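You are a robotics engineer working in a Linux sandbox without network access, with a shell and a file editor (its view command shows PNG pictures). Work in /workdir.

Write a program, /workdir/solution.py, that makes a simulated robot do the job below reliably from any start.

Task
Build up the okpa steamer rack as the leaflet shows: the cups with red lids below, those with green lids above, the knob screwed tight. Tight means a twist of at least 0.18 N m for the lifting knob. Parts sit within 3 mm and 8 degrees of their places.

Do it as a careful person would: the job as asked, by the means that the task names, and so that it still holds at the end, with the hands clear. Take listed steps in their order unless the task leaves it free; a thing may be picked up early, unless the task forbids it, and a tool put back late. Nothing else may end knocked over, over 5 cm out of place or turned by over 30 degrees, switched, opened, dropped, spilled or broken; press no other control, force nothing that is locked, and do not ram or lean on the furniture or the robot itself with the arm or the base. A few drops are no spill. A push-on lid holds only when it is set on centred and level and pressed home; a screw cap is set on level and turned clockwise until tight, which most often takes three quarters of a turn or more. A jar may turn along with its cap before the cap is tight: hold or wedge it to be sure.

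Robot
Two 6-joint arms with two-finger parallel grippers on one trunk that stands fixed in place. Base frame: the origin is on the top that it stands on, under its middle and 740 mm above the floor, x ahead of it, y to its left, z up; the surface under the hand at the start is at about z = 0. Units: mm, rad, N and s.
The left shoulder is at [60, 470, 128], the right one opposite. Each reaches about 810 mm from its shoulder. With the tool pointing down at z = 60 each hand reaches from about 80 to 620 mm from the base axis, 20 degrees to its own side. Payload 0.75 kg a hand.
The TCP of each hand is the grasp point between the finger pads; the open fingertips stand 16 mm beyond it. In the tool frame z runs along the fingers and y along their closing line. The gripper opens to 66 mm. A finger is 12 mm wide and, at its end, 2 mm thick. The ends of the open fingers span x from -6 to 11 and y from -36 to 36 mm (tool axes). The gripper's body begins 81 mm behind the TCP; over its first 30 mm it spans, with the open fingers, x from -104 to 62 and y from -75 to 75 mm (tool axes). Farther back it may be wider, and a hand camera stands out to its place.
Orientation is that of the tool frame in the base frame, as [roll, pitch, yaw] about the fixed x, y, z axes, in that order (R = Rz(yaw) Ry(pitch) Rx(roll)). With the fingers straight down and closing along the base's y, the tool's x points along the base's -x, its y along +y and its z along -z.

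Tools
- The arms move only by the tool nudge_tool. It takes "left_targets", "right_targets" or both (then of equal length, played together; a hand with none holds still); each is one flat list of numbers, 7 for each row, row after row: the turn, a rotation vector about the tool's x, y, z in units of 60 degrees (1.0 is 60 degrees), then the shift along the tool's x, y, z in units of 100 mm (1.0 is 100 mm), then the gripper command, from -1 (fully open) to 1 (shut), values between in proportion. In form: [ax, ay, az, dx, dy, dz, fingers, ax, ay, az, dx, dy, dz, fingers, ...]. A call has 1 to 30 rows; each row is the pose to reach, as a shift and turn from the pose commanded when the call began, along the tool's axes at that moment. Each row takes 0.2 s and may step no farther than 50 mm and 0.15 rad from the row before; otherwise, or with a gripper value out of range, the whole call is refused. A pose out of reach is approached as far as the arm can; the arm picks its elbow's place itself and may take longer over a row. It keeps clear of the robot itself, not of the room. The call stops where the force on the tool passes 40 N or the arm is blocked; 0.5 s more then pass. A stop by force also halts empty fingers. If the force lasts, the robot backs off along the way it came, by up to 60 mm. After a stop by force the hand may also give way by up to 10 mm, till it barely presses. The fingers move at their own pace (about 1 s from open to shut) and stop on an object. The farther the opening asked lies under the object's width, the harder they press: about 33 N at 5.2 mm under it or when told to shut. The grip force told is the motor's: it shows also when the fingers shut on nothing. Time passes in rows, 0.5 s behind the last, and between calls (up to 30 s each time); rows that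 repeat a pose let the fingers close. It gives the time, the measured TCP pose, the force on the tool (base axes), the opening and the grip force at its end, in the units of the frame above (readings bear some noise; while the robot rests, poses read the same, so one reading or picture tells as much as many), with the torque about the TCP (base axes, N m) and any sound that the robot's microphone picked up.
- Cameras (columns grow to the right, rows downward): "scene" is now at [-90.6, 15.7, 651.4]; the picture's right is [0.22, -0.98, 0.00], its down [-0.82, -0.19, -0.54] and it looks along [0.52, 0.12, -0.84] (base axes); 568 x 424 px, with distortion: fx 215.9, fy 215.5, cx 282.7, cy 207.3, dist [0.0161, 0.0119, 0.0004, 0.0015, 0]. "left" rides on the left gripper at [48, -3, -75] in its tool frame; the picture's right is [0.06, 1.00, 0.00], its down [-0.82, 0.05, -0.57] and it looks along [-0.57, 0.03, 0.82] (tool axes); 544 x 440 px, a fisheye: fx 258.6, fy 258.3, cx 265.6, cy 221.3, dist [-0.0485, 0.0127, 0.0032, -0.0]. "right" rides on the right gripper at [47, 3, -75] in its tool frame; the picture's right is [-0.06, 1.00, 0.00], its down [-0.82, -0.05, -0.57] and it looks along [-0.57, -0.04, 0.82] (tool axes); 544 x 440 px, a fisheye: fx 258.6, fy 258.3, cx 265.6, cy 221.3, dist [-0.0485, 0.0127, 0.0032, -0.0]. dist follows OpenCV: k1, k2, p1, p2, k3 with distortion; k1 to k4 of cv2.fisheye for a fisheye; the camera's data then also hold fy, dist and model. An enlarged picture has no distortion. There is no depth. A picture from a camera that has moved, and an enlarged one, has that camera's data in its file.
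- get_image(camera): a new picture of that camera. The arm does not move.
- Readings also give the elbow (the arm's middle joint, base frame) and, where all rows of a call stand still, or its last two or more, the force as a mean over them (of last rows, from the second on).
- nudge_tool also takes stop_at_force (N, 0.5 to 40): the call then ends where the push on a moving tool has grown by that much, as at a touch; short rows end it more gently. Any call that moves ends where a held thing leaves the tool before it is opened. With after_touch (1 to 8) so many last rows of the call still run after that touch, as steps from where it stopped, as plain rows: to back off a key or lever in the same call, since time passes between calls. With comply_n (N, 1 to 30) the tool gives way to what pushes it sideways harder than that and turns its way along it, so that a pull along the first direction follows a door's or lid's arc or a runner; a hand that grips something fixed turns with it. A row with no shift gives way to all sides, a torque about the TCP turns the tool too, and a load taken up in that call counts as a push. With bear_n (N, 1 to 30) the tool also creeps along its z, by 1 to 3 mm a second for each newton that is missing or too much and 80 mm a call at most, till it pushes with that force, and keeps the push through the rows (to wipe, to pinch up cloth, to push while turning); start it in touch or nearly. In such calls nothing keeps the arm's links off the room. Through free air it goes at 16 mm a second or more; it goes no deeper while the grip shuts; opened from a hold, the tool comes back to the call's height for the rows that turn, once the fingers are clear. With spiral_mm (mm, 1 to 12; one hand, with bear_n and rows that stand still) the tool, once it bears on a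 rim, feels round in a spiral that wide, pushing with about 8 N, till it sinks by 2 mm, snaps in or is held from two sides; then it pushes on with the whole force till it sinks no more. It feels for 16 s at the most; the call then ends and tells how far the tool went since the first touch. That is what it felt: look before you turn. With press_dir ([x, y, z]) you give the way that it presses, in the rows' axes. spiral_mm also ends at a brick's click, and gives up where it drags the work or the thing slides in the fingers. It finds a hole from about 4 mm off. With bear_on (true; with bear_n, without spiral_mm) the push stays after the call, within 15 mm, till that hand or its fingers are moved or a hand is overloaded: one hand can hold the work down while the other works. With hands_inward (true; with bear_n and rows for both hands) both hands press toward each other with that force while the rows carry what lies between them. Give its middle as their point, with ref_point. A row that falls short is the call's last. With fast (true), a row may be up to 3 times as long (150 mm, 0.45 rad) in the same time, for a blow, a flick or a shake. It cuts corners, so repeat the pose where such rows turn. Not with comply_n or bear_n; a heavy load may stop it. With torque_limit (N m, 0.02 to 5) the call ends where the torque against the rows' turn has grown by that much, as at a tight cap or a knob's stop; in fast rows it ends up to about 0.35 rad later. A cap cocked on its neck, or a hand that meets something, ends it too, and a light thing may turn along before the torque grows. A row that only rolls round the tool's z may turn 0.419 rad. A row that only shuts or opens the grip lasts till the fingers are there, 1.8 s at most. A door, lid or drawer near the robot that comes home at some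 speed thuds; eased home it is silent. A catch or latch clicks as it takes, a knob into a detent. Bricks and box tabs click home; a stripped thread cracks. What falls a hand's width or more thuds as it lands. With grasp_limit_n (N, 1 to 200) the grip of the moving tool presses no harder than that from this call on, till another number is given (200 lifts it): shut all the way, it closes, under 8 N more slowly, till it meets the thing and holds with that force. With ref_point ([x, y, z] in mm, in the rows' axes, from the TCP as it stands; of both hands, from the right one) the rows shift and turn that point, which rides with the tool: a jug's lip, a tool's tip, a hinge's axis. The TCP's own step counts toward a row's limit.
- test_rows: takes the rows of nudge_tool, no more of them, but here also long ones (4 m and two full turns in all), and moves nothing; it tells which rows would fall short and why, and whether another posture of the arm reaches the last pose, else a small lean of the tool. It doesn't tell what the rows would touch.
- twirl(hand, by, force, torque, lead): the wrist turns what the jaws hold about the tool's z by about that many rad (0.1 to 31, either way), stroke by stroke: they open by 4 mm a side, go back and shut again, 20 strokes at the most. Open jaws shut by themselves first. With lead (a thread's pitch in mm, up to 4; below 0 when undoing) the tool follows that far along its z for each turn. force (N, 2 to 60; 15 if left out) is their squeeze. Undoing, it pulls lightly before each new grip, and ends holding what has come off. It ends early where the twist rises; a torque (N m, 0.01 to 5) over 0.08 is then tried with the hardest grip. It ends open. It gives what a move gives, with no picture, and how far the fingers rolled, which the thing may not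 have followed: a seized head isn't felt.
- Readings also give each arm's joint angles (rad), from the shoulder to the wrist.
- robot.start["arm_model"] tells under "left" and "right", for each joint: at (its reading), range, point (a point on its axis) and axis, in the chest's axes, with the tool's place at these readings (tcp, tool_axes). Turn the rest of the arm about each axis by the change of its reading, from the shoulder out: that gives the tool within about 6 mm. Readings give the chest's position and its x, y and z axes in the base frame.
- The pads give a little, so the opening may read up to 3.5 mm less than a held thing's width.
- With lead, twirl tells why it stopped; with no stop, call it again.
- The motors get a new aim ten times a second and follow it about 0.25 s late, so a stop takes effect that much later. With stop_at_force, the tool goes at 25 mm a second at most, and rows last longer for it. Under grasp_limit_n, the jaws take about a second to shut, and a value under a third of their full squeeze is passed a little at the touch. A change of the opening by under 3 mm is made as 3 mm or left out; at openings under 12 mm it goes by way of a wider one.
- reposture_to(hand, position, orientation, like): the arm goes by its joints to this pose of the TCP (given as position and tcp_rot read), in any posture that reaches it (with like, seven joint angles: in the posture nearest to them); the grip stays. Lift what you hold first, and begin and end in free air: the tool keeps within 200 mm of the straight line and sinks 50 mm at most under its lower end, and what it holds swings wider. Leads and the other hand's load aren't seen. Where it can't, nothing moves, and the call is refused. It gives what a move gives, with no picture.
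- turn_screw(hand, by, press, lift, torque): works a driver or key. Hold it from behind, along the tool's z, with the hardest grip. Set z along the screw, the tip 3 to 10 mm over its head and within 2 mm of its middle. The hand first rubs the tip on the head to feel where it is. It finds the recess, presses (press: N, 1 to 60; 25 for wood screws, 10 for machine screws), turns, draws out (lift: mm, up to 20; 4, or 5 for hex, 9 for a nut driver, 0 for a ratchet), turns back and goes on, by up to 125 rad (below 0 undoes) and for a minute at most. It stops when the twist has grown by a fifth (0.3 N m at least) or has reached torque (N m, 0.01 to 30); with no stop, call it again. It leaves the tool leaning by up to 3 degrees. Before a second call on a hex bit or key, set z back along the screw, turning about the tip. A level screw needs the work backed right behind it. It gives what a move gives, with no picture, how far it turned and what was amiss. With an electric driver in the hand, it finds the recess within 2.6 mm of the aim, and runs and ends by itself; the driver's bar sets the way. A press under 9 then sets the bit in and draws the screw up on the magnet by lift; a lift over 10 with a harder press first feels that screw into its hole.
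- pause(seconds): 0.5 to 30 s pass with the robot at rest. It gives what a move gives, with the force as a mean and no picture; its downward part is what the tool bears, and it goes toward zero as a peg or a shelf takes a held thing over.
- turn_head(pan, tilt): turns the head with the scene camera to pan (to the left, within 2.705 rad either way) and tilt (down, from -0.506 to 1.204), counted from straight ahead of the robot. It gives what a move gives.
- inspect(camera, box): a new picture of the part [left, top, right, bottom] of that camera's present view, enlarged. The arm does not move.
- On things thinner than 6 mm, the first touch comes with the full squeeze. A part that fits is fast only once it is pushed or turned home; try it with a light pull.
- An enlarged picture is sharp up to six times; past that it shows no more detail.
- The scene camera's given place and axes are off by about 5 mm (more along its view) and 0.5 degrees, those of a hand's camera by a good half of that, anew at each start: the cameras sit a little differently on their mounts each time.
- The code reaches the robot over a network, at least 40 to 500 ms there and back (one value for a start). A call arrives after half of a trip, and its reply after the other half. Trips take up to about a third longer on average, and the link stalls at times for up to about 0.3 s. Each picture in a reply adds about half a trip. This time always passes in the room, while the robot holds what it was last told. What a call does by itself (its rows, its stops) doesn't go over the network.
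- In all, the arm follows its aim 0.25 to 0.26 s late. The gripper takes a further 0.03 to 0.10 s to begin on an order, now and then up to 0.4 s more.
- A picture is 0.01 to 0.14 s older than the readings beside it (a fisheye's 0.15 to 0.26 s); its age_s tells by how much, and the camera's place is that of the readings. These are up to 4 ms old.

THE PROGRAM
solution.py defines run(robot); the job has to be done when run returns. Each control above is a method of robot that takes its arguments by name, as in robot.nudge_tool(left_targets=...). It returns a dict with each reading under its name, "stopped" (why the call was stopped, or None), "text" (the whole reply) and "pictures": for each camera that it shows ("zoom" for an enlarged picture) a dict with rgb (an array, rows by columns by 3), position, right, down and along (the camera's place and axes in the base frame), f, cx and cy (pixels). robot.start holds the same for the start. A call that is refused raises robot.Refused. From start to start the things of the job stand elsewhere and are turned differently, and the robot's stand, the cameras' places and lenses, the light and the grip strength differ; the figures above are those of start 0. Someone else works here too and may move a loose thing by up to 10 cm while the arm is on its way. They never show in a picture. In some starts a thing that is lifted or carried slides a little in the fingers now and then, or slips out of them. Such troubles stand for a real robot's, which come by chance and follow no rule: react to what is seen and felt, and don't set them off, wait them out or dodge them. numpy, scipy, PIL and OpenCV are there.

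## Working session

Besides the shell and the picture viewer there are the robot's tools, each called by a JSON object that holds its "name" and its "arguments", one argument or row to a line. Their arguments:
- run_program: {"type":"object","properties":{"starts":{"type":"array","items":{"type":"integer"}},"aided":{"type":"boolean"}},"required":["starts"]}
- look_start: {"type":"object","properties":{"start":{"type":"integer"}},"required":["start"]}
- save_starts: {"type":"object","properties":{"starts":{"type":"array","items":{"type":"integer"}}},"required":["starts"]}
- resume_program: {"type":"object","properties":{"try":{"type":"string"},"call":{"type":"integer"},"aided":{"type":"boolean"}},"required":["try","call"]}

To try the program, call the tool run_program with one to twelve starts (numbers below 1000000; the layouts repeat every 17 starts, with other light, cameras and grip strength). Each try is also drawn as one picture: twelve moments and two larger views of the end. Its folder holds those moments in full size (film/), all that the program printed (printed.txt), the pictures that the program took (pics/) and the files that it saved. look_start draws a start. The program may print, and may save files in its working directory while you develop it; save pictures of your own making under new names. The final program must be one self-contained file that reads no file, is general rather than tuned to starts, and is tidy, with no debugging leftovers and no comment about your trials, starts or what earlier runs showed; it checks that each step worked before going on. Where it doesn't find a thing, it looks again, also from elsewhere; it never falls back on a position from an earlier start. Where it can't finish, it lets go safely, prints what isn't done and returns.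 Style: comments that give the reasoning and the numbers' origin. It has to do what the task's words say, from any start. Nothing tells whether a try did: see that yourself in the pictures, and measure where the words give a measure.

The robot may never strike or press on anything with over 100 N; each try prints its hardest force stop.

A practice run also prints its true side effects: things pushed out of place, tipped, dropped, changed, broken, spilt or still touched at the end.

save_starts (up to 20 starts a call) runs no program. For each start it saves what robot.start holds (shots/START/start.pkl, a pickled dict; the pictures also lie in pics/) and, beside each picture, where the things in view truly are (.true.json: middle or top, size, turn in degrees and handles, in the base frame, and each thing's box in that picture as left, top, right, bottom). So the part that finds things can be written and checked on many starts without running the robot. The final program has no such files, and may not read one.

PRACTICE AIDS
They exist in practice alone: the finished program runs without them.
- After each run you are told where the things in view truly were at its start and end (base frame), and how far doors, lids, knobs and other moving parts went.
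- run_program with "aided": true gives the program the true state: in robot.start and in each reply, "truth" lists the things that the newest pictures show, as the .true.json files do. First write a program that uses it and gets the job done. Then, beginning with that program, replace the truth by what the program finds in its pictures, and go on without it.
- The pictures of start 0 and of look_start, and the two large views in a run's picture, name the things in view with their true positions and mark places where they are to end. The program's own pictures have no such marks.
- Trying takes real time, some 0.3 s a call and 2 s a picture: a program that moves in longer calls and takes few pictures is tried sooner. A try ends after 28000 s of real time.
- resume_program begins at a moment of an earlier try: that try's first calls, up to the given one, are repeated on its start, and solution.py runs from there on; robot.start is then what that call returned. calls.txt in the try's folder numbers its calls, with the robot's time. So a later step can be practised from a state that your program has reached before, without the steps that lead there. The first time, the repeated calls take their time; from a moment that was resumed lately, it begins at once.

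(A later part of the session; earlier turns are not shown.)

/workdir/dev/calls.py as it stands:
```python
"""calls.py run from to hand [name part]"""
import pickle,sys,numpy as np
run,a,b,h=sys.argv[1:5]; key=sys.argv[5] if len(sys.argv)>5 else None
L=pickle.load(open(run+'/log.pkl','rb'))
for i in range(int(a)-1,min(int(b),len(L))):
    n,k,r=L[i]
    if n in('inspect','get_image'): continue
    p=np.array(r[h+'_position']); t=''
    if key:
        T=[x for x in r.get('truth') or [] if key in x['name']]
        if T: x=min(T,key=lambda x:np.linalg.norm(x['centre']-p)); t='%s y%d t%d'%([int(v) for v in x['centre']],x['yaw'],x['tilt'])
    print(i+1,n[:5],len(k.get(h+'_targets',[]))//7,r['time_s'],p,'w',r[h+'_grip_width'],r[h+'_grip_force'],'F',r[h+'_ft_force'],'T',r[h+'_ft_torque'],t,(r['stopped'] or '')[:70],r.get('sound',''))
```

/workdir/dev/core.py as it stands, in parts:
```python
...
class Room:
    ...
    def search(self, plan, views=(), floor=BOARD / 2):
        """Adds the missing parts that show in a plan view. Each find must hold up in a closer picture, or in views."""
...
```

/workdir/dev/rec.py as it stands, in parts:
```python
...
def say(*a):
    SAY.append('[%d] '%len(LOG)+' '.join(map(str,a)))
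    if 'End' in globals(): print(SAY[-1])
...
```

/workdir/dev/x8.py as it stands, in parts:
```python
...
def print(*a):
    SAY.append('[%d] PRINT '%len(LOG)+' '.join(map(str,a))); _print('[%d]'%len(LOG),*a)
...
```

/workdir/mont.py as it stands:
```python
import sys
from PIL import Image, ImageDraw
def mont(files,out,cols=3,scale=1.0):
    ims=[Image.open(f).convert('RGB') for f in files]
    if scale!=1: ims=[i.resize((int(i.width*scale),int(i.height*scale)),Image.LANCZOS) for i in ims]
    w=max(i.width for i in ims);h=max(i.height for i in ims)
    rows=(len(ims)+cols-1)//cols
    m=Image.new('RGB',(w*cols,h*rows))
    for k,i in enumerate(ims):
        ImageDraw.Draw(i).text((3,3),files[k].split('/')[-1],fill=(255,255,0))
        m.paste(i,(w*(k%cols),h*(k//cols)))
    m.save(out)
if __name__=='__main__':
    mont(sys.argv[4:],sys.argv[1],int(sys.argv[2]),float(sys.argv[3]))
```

```bash
cd /workdir && cat > dev/grips.py <<'E'
import sys,re
for run in sys.argv[1:]:
    o=[];cur=None
    for l in open(run+'/say.txt'):
        m=re.search(r'TAKE (\w)\D* (\w)\w+ cost.*tilt ([-.\d]+),([-.\d]+).*lean (-?\d+)',l)
        if m: cur='%s%s%s%s'%(m[1],m[2],m[5],'L' if abs(float(m[3]))+abs(float(m[4]))>30 else ''); o.append(cur)
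        m=re.search(r'load ([.\d]+) by \[(.*?)\] \[(.*?)\]',l)
        if m:
            d=[float(x) for x in m[2].split()]; r=[float(x) for x in m[3].split()]
            if max(map(abs,d))>3.5 or max(map(abs,r))>3 or float(m[1])<.72: o[-1]+=' <%s %s %s %s>'%(l.split()[0],m[1],[round(x) for x in d],[round(x) for x in r])
        if 'STOP' in l: o[-1]+=' LOST'if 'left the tool' in l else ' STOP'
    print(run[-7:],' | '.join(o))
E
python3 dev/grips.py runs/015_start3?
```

```text
start34 tl45 | rr55 <[125] 0.95 [-2, 0, 5] [0, 3, 0]> | rl45 | rl-15 LOST | rl-15 | rr55 | sl15 | sl-15 | tr45 | gl0 | gl55 <[389] 0.88 [4, 1, 1] [2, -1, -2]> | gl-15 LOST | gr55 | gl-30 LOST | gl-30 <[487] 1.00 [0, -1, -2] [0, -10, 0]> | kr45 <[517] 0.93 [-9, 1, -1] [0, 0, 0]>
start35 tl45 | rl45 | rr55 | rr30 | rl-45 | sl15 | tr45 | gl0 | gr55 | gl45 | gr55 | kr45 <[455] 0.68 [0, 0, -1] [0, 0, 0]> <[476] 0.71 [0, 0, -2] [0, 0, 0]> STOP
start36 tl45 | rl45 | rr45 | rl30 | rl0 | sl30 | tr45 | gr55 <[305] 0.93 [-1, 0, 3] [0, 3, 0]> | gr30 | gl-15 <[359] 0.72 [-1, -2, 4] [-2, 0, -1]> <[362] 0.69 [0, 1, -1] [-2, 2, -1]> <[380] 0.99 [2, 2, -1] [4, -2, 1]> | gr15 | gl55 | kr45 <[456] 0.66 [3, -1, 0] [0, 0, 0]> STOP
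start37 gl45L | gl0 | tl45 | rr55 | rl45 | rl30 | rl-15 LOST | rl-15 <[319] 0.99 [-1, -1, 1] [-3, 1, -1]> | sl55L <[354] 0.92 [2, -1, -3] [-1, -4, 3]> | tr45 | gl0 | gl0 | gl0 | gr55 | kr45 STOP
start38 tl45 | rl45 | rr45 | rl30 | rl-15 | rr45 | sl15 | tr45 | gl0 | gl55 | gr-45 | gr55L <[400] 0.71 [-1, 0, 4] [0, 1, 0]> <[404] 0.55 [5, -1, -4] [0, 3, 0]> <[420] 0.58 [-1, 0, 0] [0, 0, 0]> <[436] 0.56 [0, 1, 1] [0, 0, 0]> <[452] 0.54 [1, 0, 2] [0, 0, 0]> <[468] 0.56 [0, -1, -1] [0, 0, 0]> <[484] 0.54 [0, 0, 1] [0, 0, 0]> <[500] 0.53 [0, 0, 1] [0, 0, 0]> <[516] 0.55 [0, 0, 1] [0, 0, 0]> <[532] 0.54 [0, 0, -1] [0, 0, 0]> <[536] 0.46 [1, 2, -5] [1, 2, -1]>
start39 tl45 | rl55 <[154] 0.98 [-4, 0, -1] [0, 0, 0]> | rr45 | rl45 | rl45 | sl30 | gl90L | tr45 | gl0 | gr55 <[419] 0.82 [1, -3, 8] [-1, 4, 1]> | gr-45 | gl75L | kr45 <[497] 0.64 [1, -1, -2] [0, 1, 0]> STOP
```

```bash
cd /workdir && python3 mont.py /tmp/m.png 2 .72 runs/015_start38/look_400.jpg runs/015_start38/look_404.jpg runs/015_start35/look_455.jpg runs/015_start39/look_497.jpg runs/015_start36/look_362.jpg runs/015_start34/look_487.jpg; python3 dev/calls.py runs/015_start38 395 405 right green
```

```text
396 nudge 6 669.4 [ 131.1 -101.5   21.8] w 66.0 0.1 F [-0.4, 2.5, 2.7] T [-0.18, -0.04, -0.13] [152, -110, 25] y-99 t75  
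397 nudge 1 671.5 [ 130.5 -102.6   20.4] w 51.9 12.3 F [-0.9, 0.5, 5.6] T [-0.13, -0.02, -0.06] [152, -110, 25] y-98 t75  
398 nudge 9 674.2 [ 130.7 -101.9  116.8] w 51.9 11.8 F [1.2, -0.5, -5.6] T [0.22, 0.03, 0.13] [151, -110, 121] y-98 t75  
402 nudge 20 681.4 [371.1   6.4 219. ] w 51.9 11.7 F [-8.5, -7.2, -3.1] T [0.03, -0.11, -0.07] [376, -4, 206] y-175 t8  
405 pause 0 686.5 [371.7   6.6 219.7] w 51.9 12.0 F [-4.6, -5.2, -1.0] T [0.02, -0.07, -0.05] [377, -4, 206] y-175 t8  
```

View /tmp/m.png

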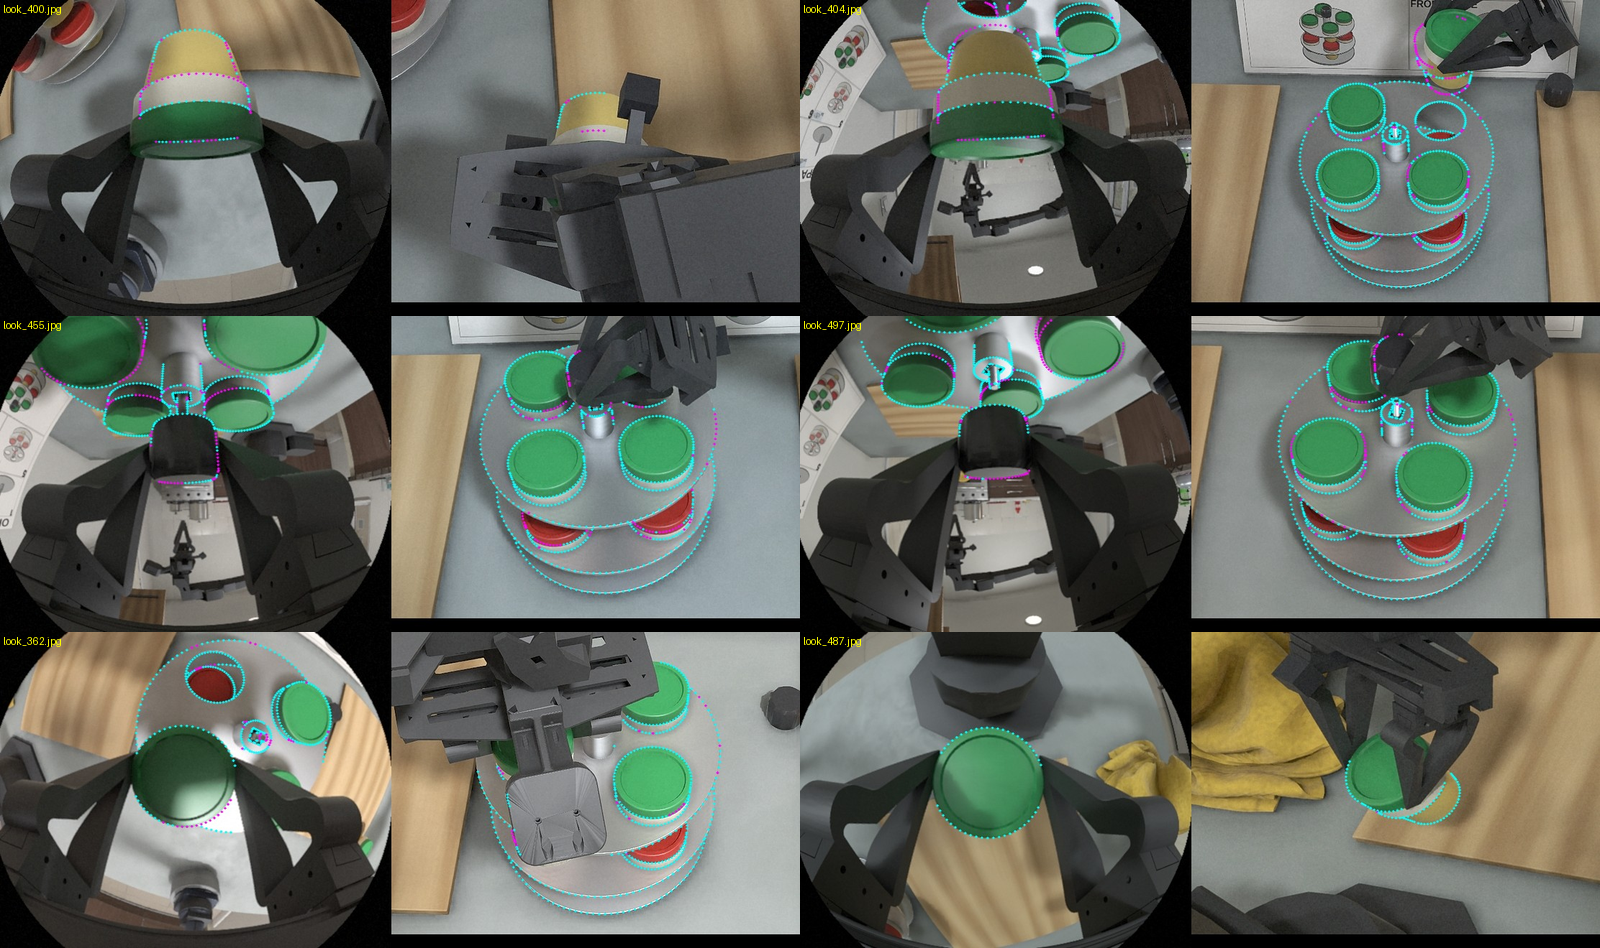

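```bash
cd /workdir && grep -E "^\[(38[0-9]|39[0-9]|400)\]" runs/015_start38/say.txt | cut -c1-170; python3 mont.py /tmp/m.png 2 .72 runs/015_start38/look_39[0-9].jpg; grep -E "^\[(2[789][0-9]|30[0-9]|31[0-4]|5[1-6][0-9])\]" runs/015_start34/say.txt | cut -c1-175 | sed 's/  */ /g'
```

```text
[380] look r drift [-0.8 -2.1 -1.5] [ 0.7 -0.  -0.2] | stand 0.94 by [ 0.2  0.2 -0.5] [-0.   0.  -0.1] | load 1.00 by [-3.   2.3  0. ] [0.2 0.4 0.4]
[383] look r drift [-1.5 -1.  -2.3] [ 0.8 -0.1  0.1] | stand 0.88 by [ 0.2  0.2 -0.5] [-0.1 -0.   0.1] | load 1.00 by [-0.8 -1.4  0.2] [-0.4  0.1 -0.3]
[388] look r drift [-1.6 -0.4 -1.7] [-0.2 -0.1 -0.3] | stand 0.91 by [-0.6  0.1  0.2] [ 0.   0.1 -0.2]
[388] ACCEPT? green cup 1.00 [[-0.5  0.3 -0.5] | tilt 0.49,-1.93 hd 45.0]
[388] TAKE green cup right cost 4.7 at [[ 167.8 -109.5   18.6] | tilt -55.00,6.73 hd 173.0] lean 55 t 656 real 1145 cpu 110
[392] look r drift [-1.4  1.8 -0.6] [0.1 0.1 0. ] | green cup 0.99 by [-0.1 -0.2 -0.4] [ 0.  -0.1  0.2]
[395] look r drift [-0.9  0.5  1.7] [0. 0. 0.] | green cup 0.84 by [ 4.5 -1.7 -3.5] [-0.6 -6.6  0.4]
[400] look r drift [-2.   1.  -1.1] [0.  0.1 0.1] | load 0.71 by [-1.1 -0.1  4.1] [ 0.   0.8 -0.1]
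[400] width 51.9
[271] look l drift [-0.1 -0.2 -0.1] [-0. 0. -0.] | sleeve 0.96 by [0.5 0.8 0.4] [-0.3 0.3 0. ]
[277] look l drift [0. 0. 0.] [ 0. -0. -0.] | load 0.85 by [-0.8 -0.6 -3.2] [-1.3 -0.4 -0.3]
[277] width 24.0
[281] look l drift [-1.6 -0.7 1. ] [ 0.3 -0.4 -0.2] | stand 0.95 by [0.1 0.2 0.2] [ 0.2 -0.3 0.1] | load 0.74 by [-1.8 0.6 -0.5] [0. 0.4 0.2]
[283] dip 7 -> 8.5 [[ 1.3 -0.7 166.9] | tilt 1.95,-2.89 hd -104.9] [-0.8, 0.7, 1.4]
[285] look l drift [-1. -0. 0.8] [ 0.3 -0.4 -0.2] | stand 0.96 by [-0.1 0. 0.3] [ 0.2 -0.3 0. ] | load 0.79 by [0.6 0.2 0.5] [1.8 0.1 0.7]
[292] look l drift [-1.2 -0.3 0.9] [ 0.2 -0.5 -0.3] | stand 0.98 by [0.1 0. 0.2] [ 0.2 -0.4 -0. ] | load 0.74 by [-0.1 0.3 -0.6] [-0.2 0.1 0.3]
[299] look l drift [-1.7 -0.7 0.1] [ 0.3 -0.6 -0.2] | stand 0.98 by [-0. -0.1 0.3] [ 0.2 -0.4 -0. ] | load 0.78 by [-0.6 0.4 0.3] [-0. -0.1 0.2]
[305] dip 8 -> 8.9 [[ 1.3 -1.7 152.3] | tilt 0.65,-0.33 hd -104.6] [-1.9, 2.8, 0.4]
[307] dip 8 -> 7.1 [[ -0.2 0.5 144. ] | tilt 0.34,0.11 hd -105.0] [-0.9, 2.1, 0.5]
[308] dip 8 -> 7.7 [[ -0. 0.4 136.3] | tilt -0.34,1.03 hd -105.0] [-1.1, 2.8, -0.8]
[309] dip 8 -> 8.1 [[ -0.6 -0.2 128.2] | tilt -1.00,1.92 hd -105.0] [-2.6, 1.8, 0.9]
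[314] look l drift [-2. -0.6 0. ] [ 0. -0.6 0. ] | stand 0.93 by [0.2 0.1 0. ] [ 0.2 -0.4 -0. ]
[314] ACCEPT? sleeve 0.94 [[-1. -0.1 0.4] | tilt -0.14,0.12 hd -105.0]
[314] TAKE tier right cost 6.6 at [[ 425.1 -272.8 7.9] | tilt -0.04,-0.05 hd 78.9] lean 45 t 377 real 828 cpu 86
[517] look r drift [0.4 2.8 0.9] [ 0. -0. -0.] | load 0.93 by [-9.3 0.7 -0.9] [ 0.1 -0.2 -0. ]
[517] width 33.2
[522] look r drift [-1.2 0.2 0.6] [-0. 0.1 -0. ] | stand 0.89 by [-0.2 -0.2 0.3] [-0.2 0.1 -0.2] | load 0.85 by [ 1.8 0.7 -0.6] [ 0.2 -0.2 0.2]
[524] dip 7 -> 10.7 [[ 5.4 1.2 158.5] | tilt -1.61,0.49 hd -0.1] [-3.7, -7.3, -0.2]
[526] look r drift [-0.3 -0.1 1.6] [ 0. 0. -0.1] | stand 0.94 by [-0.2 -0.1 0.5] [-0.2 0.1 -0. ] | load 0.88 by [-0.7 -0.4 -0.9] [ 0.4 -0.2 0.3]
[533] look r drift [-0.3 -0.4 1.6] [-0.1 0. -0.3] | stand 0.95 by [-0. 0. 0.5] [-0.1 0.1 0. ] | load 0.87 by [ 0.1 0.3 -0.1] [ 0.3 -0. 0.2]
[540] look r drift [-1. -0. 1.9] [-0.1 0. -0.2] | stand 0.97 by [0.1 0. 0.5] [-0.1 0.1 0. ] | load 0.82 by [-0.4 -0.1 0.1] [ 0.5 -0.1 0.3]
[551] dip 8 -> 6.0 [[ 0.1 -0.7 151.2] | tilt -0.21,0.91 hd 1.3] [-3.8, -13.0, 2.3]
[556] look r drift [-0.4 -0.8 1.1] [ 0.1 0.1 -0. ] | stand 0.99 by [0.3 1.1 0.4] [-0.1 0.1 -0. ]
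[556] ACCEPT? knob 0.90 [[0.6 3.2 0.3] | tilt -0.03,0.13 hd -0.0]
[562] look l drift [-0.7 0.1 -0.5] [ 0.2 0.1 -0.1] | stand 1.00 by [-0.2 -0.1 0.1] [-0.1 0.1 -0. ]
[565] look l drift [-0.3 0.3 -0.9] [ 0.2 0.1 -0. ] | stand 0.99 by [ 0.1 0. -0. ] [-0.1 0.1 -0. ]
```

View /tmp/m.png

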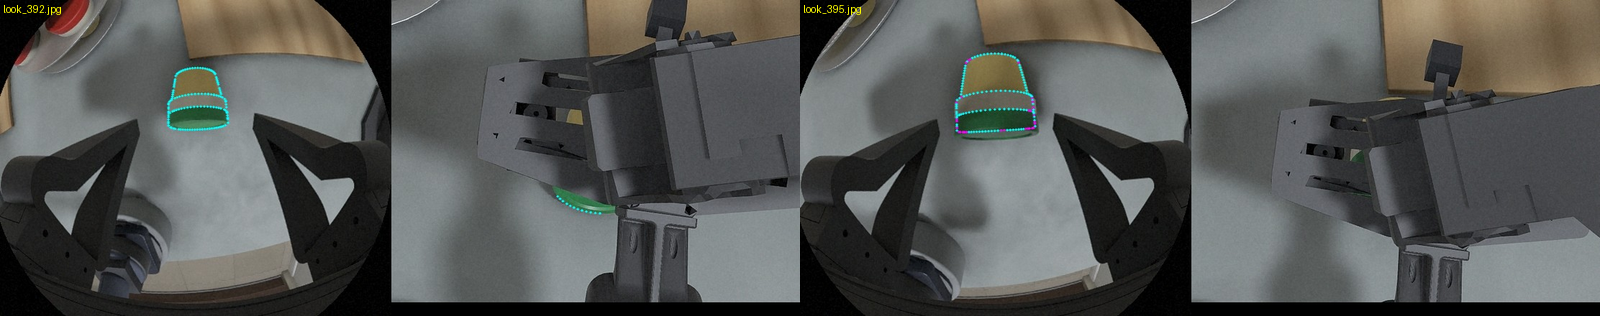

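```bash
cd /workdir && ls && ls src dev && wc -l src/*.py solution.py && cat src/a_geometry.py src/b_shapes.py
```

```text
dev
mont.py
pics
runs
shots
solution.py
src
start0
dev:
an1.py
an2.py
an3.py
an4.py
an5.py
an6.py
an7.py
an8.py
an9.py
build.py
calls.py
col.py
core.py
dbg.py
grips.py
kin0.py
lay.py
moves.py
plot.py
rec.py
replay.py
t1.py
t10.py
t11.py
t12.py
t13.py
t14.py
t15.py
t16.py
t17.py
t18.py
t19.py
t2.py
t20.py
t3.py
t4.py
t5.py
t6.py
t7.py
t8.py
t9.py
vis0.py
x1.py
x2.py
x3.py
x4.py
x5.py
x6.py
x7.py
x8.py
x_base.py

src:
a_geometry.py
b_shapes.py
c_vision.py
d_arm.py
e_room.py
f_plan.py
g_job.py
    86 src/a_geometry.py
   200 src/b_shapes.py
   290 src/c_vision.py
   232 src/d_arm.py
   215 src/e_room.py
   198 src/f_plan.py
   266 src/g_job.py
  1619 solution.py
  3106 total
"""Builds up the okpa steamer rack: tier, red cups, sleeve, tier, green cups, knob.

The arms are too soft and their readings too far off to work blind, so all
places come from pictures, by fitting the parts' outlines to the edges seen:

1. The scene camera finds the parts. Its frame, levelled to the table, is the world.
2. Each hand looks at those parts from several postures, which calibrates its arm.
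3. Each part is measured again before it is gripped, once more in the fingers
   over its place, and a last time after it is let go.

Units are mm, rad, N and s. A pose is a 4 x 4 matrix. A part's own frame lies
in the middle of its underside, with z up its axis.
"""
import itertools
from collections import namedtuple

import cv2
import numpy as np
from numpy.linalg import inv, norm
from scipy.optimize import least_squares
from scipy.spatial import ConvexHull
from scipy.spatial.transform import Rotation

DEG = np.pi / 180
X, Y, Z = np.eye(3)


class Trouble(Exception):
    """A step did not work; the text says what was seen or felt."""


# ---------------------------------------------------------------- geometry

def pose(at=(0, 0, 0), turn=(0, 0, 0)):
    """Poses from places and rotation vectors; leading dimensions broadcast."""
    at, turn = np.broadcast_arrays(np.asarray(at, float), np.asarray(turn, float))
    m = np.zeros(at.shape[:-1] + (4, 4))
    m[..., :3, :3] = Rotation.from_rotvec(turn.reshape(-1, 3).copy()).as_matrix().reshape(at.shape + (3,))
    m[..., :3, 3] = at
    m[..., 3, 3] = 1
    return m


def about(axis, angle):
    return pose(turn=np.multiply.outer(angle, axis))


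def lifted(m, height):
    return pose(height * Z) @ m


def place(m, points):
    """Points of the frame m, in the frame that m is given in."""
    return points @ np.swapaxes(m[..., :3, :3], -1, -2) + m[..., None, :3, 3]


def gap(a, b):
    """Shift and turn (six numbers, world axes) that take pose a to pose b."""
    return np.r_[b[:3, 3] - a[:3, 3], Rotation.from_matrix(b[:3, :3] @ a[:3, :3].T).as_rotvec()]


def moved(m, step):
    """The inverse of gap: moved(a, gap(a, b)) is b."""
    return pose(m[:3, 3] + step[:3], step[3:]) @ pose(-m[:3, 3]) @ m


def heading(m):
    return np.arctan2(m[1, 0], m[0, 0])


def tilt(m):
    return np.arccos(np.clip(m[2, 2], -1, 1))


def unit(v):
    return v / (norm(v, axis=-1, keepdims=True) + 1e-12)


def wrap(angle, period=2 * np.pi):
    return (angle + period / 2) % period - period / 2


def ramp(value, low, high):
    return np.clip((value - low) / (high - low), 0, 1)


# ------------------------------------------------------------------ shapes

# What lies on the inner side of an edge. The last three tell an outline from the
# shadows and parallel edges near it; the others mirror too much to be relied on.
METAL, YELLOW, WHITE, DARK, RED, GREEN = range(6)


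def ring(radius, z, x=0.0, y=0.0):
    """Points and tangents of a level circle."""
    count = int(12 * np.sqrt(radius))
    a = (np.arange(count) + .5) * 2 * np.pi / count
    out = np.c_[np.cos(a), np.sin(a), 0 * a]
    return radius * out + (x, y, z), np.cross(Z, out)


def line(a, b):
    """Points and tangents of a straight edge."""
    a, b = np.array(a, float), np.array(b, float)
    count = int(2.6 * np.sqrt(norm(b - a)))
    share = (np.arange(count)[:, None] + .5) / count
    return a + share * (b - a), np.tile(unit(b - a), (count, 1))


class Shape:
    """A turned part, as the cameras see it and as it stands in the way.

    profiles: runs of (radius, z, colour of the face that follows), drawn upward.
    marks: further edges. solids: further cones (z0, r0, z1, r1, holes).
    plate: radius, thickness and holes (x, y, radius) of a disc at its foot.
    rough: how far the true outline may stray from this one.
    """

    def __init__(self, profiles, marks=(), solids=(), plate=None, rough=.1):
        self.marks, self.rough = [(p, t, 0 * p) for p, t in marks], rough
        self.faces = [(a, b) for run in profiles for a, b in zip(run, run[1:]) if b[1] > a[1]]
        self.cones = [(a[1], a[0], b[1], b[0], ()) for a, b in self.faces] + list(solids)
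        if plate:
            radius, top, holes = plate
            self.cones.append((0, radius, top, radius, holes))
            for outward, (x, y, r) in [(1, (0, 0, radius))] + [(-1, hole) for hole in holes]:
                points, tangents = ring(r, top, x, y)
                self.marks.append((points, tangents, outward * np.cross(tangents, Z)))
        self.height = max(c[2] for c in self.cones)
        self.radius = max(max(c[1], c[3]) for c in self.cones)
        rims = []
        for run in profiles:
            for before, (r, z, colour), after in zip(run, run[1:], run[2:]):
                points, tangents = ring(r, z)
                out = np.cross(tangents, Z)
                back, on = (unit((v[0] - r) * out + (v[1] - z) * Z) for v in (before, after))
                rims.append((points, tangents, back, on, np.tile([before[2], colour], (len(out), 1))))
        self.rims = [np.concatenate(column) for column in zip(*rims)]
        self.skin = np.vstack([ring(r, z)[0][::3] for z0, r0, z1, r1, _ in self.cones
                               for r, z in ((r0, z0), (r1, z1))])

    def edges(self, eye):
        """Points, tangents, inward directions, colours and roughness of the edges that show from eye."""
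        points, tangents, back, on, colours = self.rims
        facing = np.c_[(np.cross(back, tangents) * (eye - points)).sum(1),
                       (np.cross(tangents, on) * (eye - points)).sum(1)] > 0
        # A crease within one colour is too faint to use, except on metal.
        shows = facing.any(1) & ~(facing.all(1) & (colours[:, 0] == colours[:, 1]) & (colours[:, 0] != METAL))
        seen = np.where(facing, colours, -1)
        inward = np.where(seen[:, :1] >= seen[:, 1:], back, on)
        found = [(points[shows], tangents[shows], inward[shows], seen.max(1)[shows])]
        for (r0, z0, colour), (r1, z1, _) in self.faces:
            grazing = (r0 + (r1 - r0) * (eye[2] - z0) / (z1 - z0)) / (norm(eye[:2]) + 1e-9)
            if z1 - z0 > 3 and abs(grazing) < 1:
                for side in (-1, 1):
                    a = np.arctan2(eye[1], eye[0]) + side * np.arccos(grazing)
                    out = np.array([np.cos(a), np.sin(a), 0])
                    p, t = line(r0 * out + z0 * Z, r1 * out + z1 * Z)
                    found.append((p, t, 0 * p - out, np.full(len(p), colour)))
        found = [(*edge, np.full(len(edge[0]), self.rough)) for edge in found]
        # Where a plate's wall shows, its bevel and its lower edge crowd round the upper one.
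        found += [(p, t, t, np.full(len(p), METAL), self.rough + .7 * ramp((wall * unit(eye - p)).sum(1), 0, .2))
                  for p, t, wall in self.marks]
        return [np.concatenate(column) for column in zip(*found)]

    def hides(self, points, eye):
        """Which points the part hides from eye. It is shrunk by 0.3 mm, so as to keep its own outline."""
        ray = unit(eye - points)
        rise = np.where(abs(ray[:, 2]) < 1e-6, 1e-6, ray[:, 2])
        hidden = np.zeros(len(points), bool)
        for z0, r0, z1, r1, holes in self.cones:
            ends = np.sort((np.array([[z0 + .1], [z1 - .1]]) - points[:, 2]) / rise, axis=0)
            ends = np.clip(ends, .3, norm(eye - points, axis=1))
            slope = (r1 - r0) / (z1 - z0)
            wide, widens = r0 - .3 + slope * (points[:, 2] - z0), slope * rise
            a = (ray[:, :2] ** 2).sum(1) - widens ** 2
            b = (points[:, :2] * ray[:, :2]).sum(1) - wide * widens
            for t in (*ends, np.clip(-b / np.maximum(a, 1e-9), *ends)):
                at = points[:, :2] + t[:, None] * ray[:, :2]
                inside = (ends[1] > ends[0]) & (norm(at, axis=1) < wide + t * widens)
                for x, y, r in holes:
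                    inside &= norm(at - (x, y), axis=1) > r + .3
                hidden |= inside
        return hidden

    def distance(self, points):
        """How far points lie outside the part, holes counted as filled."""
        r, z = np.hypot(points[..., 0], points[..., 1]), points[..., 2]
        least = np.inf
        for z0, r0, z1, r1, _ in self.cones:
            side, end = r - np.interp(z, (z0, z1), (r0, r1)), np.maximum(z0 - z, z - z1)
            outside = np.hypot(np.maximum(side, 0), np.maximum(end, 0))
            least = np.minimum(least, outside + np.minimum(np.maximum(side, end), 0))
        return least


class Block:
    """A convex piece of the robot, given by its two ends (z, x from, x to, y from, y to)."""

    def __init__(self, *ends, spacing=8):
        ends = np.array(ends, float)
        size = np.ptp(ends[:, 1:3]), np.ptp(ends[:, 3:]), np.ptp(ends[:, 0])
        grid = np.array(list(itertools.product(*(np.linspace(0, 1, int(s / spacing) + 2) for s in size))))
        u, v, w = grid[(grid % 1 == 0).any(1)].T
        z, x0, x1, y0, y1 = (ends[0] + np.outer(w, ends[1] - ends[0])).T
        self.skin = np.c_[x0 + u * (x1 - x0), y0 + v * (y1 - y0), z]
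        self.planes = np.unique(ConvexHull(self.skin).equations.round(5), axis=0)

    def hides(self, points, eye):
        """As Shape.hides, but grown by 1.5 mm, so that the piece's own outline isn't taken for a part's."""
        normals, offsets = self.planes[:, :3], self.planes[:, 3] - 1.5
        at_eye = normals @ eye + offsets
        if at_eye.max() < 10:       # the camera's own housing
            return np.zeros(len(points), bool)
        at_point = points @ normals.T + offsets
        crossing = at_point / (at_point - at_eye + 1e-9)
        enters = np.where(at_eye < at_point, crossing, 0).max(1)
        leaves = np.where(at_eye >= at_point, crossing, 1).min(1)
        return np.maximum(enters, 0) < np.minimum(leaves, 1)


class Thing:
    """A shape at a pose. After a fit, support is the share of its outline that was seen to match."""

    def __init__(self, shape, at, kind=None):
        self.shape, self.pose, self.kind = shape, at, kind
        self.support = self.shown = 0.0

    @property
    def middle(self):
        return self.pose[:3, 3] + self.pose[:3, 2] * self.shape.height / 2

    @property
    def skin(self):
        return place(self.pose, self.shape.skin)

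    def distance(self, points):
        return self.shape.distance(place(inv(self.pose), points))


# The parts' sizes, as fitted to their outlines in enlarged pictures.
PLATE, HUB, SLEEVE, COLLAR, STUD_TOP = 2.6, 30.0, 40.0, 44.4, 158.7
ROD_TOP = COLLAR + HUB + SLEEVE + HUB       # where the knob ends up
THREAD_TOP = 151.0                          # down to here the knob slides over the stud
SQUARE_TOP = 138.0                          # above this the rod tapers
CUP_SHOULDER = 29.5                         # a cup hangs in its hole by this step
BOARD = 9.0                                 # the wooden boards that parts may stand on
HOLES = [(58.8 * np.cos(a), 58.8 * np.sin(a), 25.1) for a in np.array([45, 135, 225, 315]) * DEG]
SQUARE = np.array([(1, 1), (-1, 1), (-1, -1), (1, -1)])


def cup_shape(lid):
    return Shape([[(0, .5, YELLOW), (20.1, .5, YELLOW), (24.9, CUP_SHOULDER, WHITE), (27.5, CUP_SHOULDER, WHITE),
                   (27.75, 40.8, lid), (28.05, 50.5, lid), (27.05, 51.5, lid), (0, 51.5, lid)]], rough=.2)


SHAPES = {
    'stand': Shape([[(11.85, 4.8, METAL), (11.85, COLLAR, METAL), (0, COLLAR, METAL)],
                    [(2.85, ROD_TOP, METAL), (2.85, STUD_TOP - 1, METAL), (2, STUD_TOP, METAL)]],
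                   marks=[line((*5 * c, COLLAR), (*5 * c, SQUARE_TOP)) for c in SQUARE],
                   solids=[(COLLAR, 5.2, 141, 5.2, ())], plate=(89.68, 4.8, ())),
    'tier': Shape([[(11.9, PLATE, METAL), (11.9, HUB, METAL), (0, HUB, METAL)]],
                  marks=[line((*4.9 * SQUARE[i - 1], HUB), (*4.9 * SQUARE[i], HUB)) for i in range(4)],
                  plate=(93.8, PLATE, HOLES)),
    'red cup': cup_shape(RED),
    'green cup': cup_shape(GREEN),
    'sleeve': Shape([[(0, 0, METAL), (13, 0, METAL), (13, SLEEVE, METAL), (0, SLEEVE, METAL)]],
                    marks=[ring(7, 0), ring(7, SLEEVE)]),
    'knob': Shape([[(0, 0, DARK), (15.8, 0, DARK), (16.7, 4, DARK), (16.7, 24, DARK), (15.3, 27.3, DARK), (0, 27.3, DARK)]],
                  rough=.6),      # ten ribs stand out to a radius of 18
}


def column(x, y, z, height, radius, narrowing=0):
    profile = [(0, 0, METAL), (radius, 0, METAL), (radius - narrowing, height, METAL), (0, height, METAL)]
    return Thing(Shape([profile]), pose((x, y, z)))


# What is fixed and must be kept clear of, as measured in pictures. Wide columns stand for flat faces.
FIXTURES = [column(0, 0, 0, 30, 50), column(0, 0, 0, 700, 30),                  # the robot's trunk
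            *(column(60, y, 0, height, radius)                                  # the arms' feet, as wide as test_rows has them
              for y in (470, -470) for height, radius in ((12, 120), (110, 110), (170, 55))),
            column(9540, 0, 0, 270, 9000, 80),                                  # the leaflet, which leans back
            column(300, -9590, 0, 2000, 9000)]                                  # the wall on the right
```

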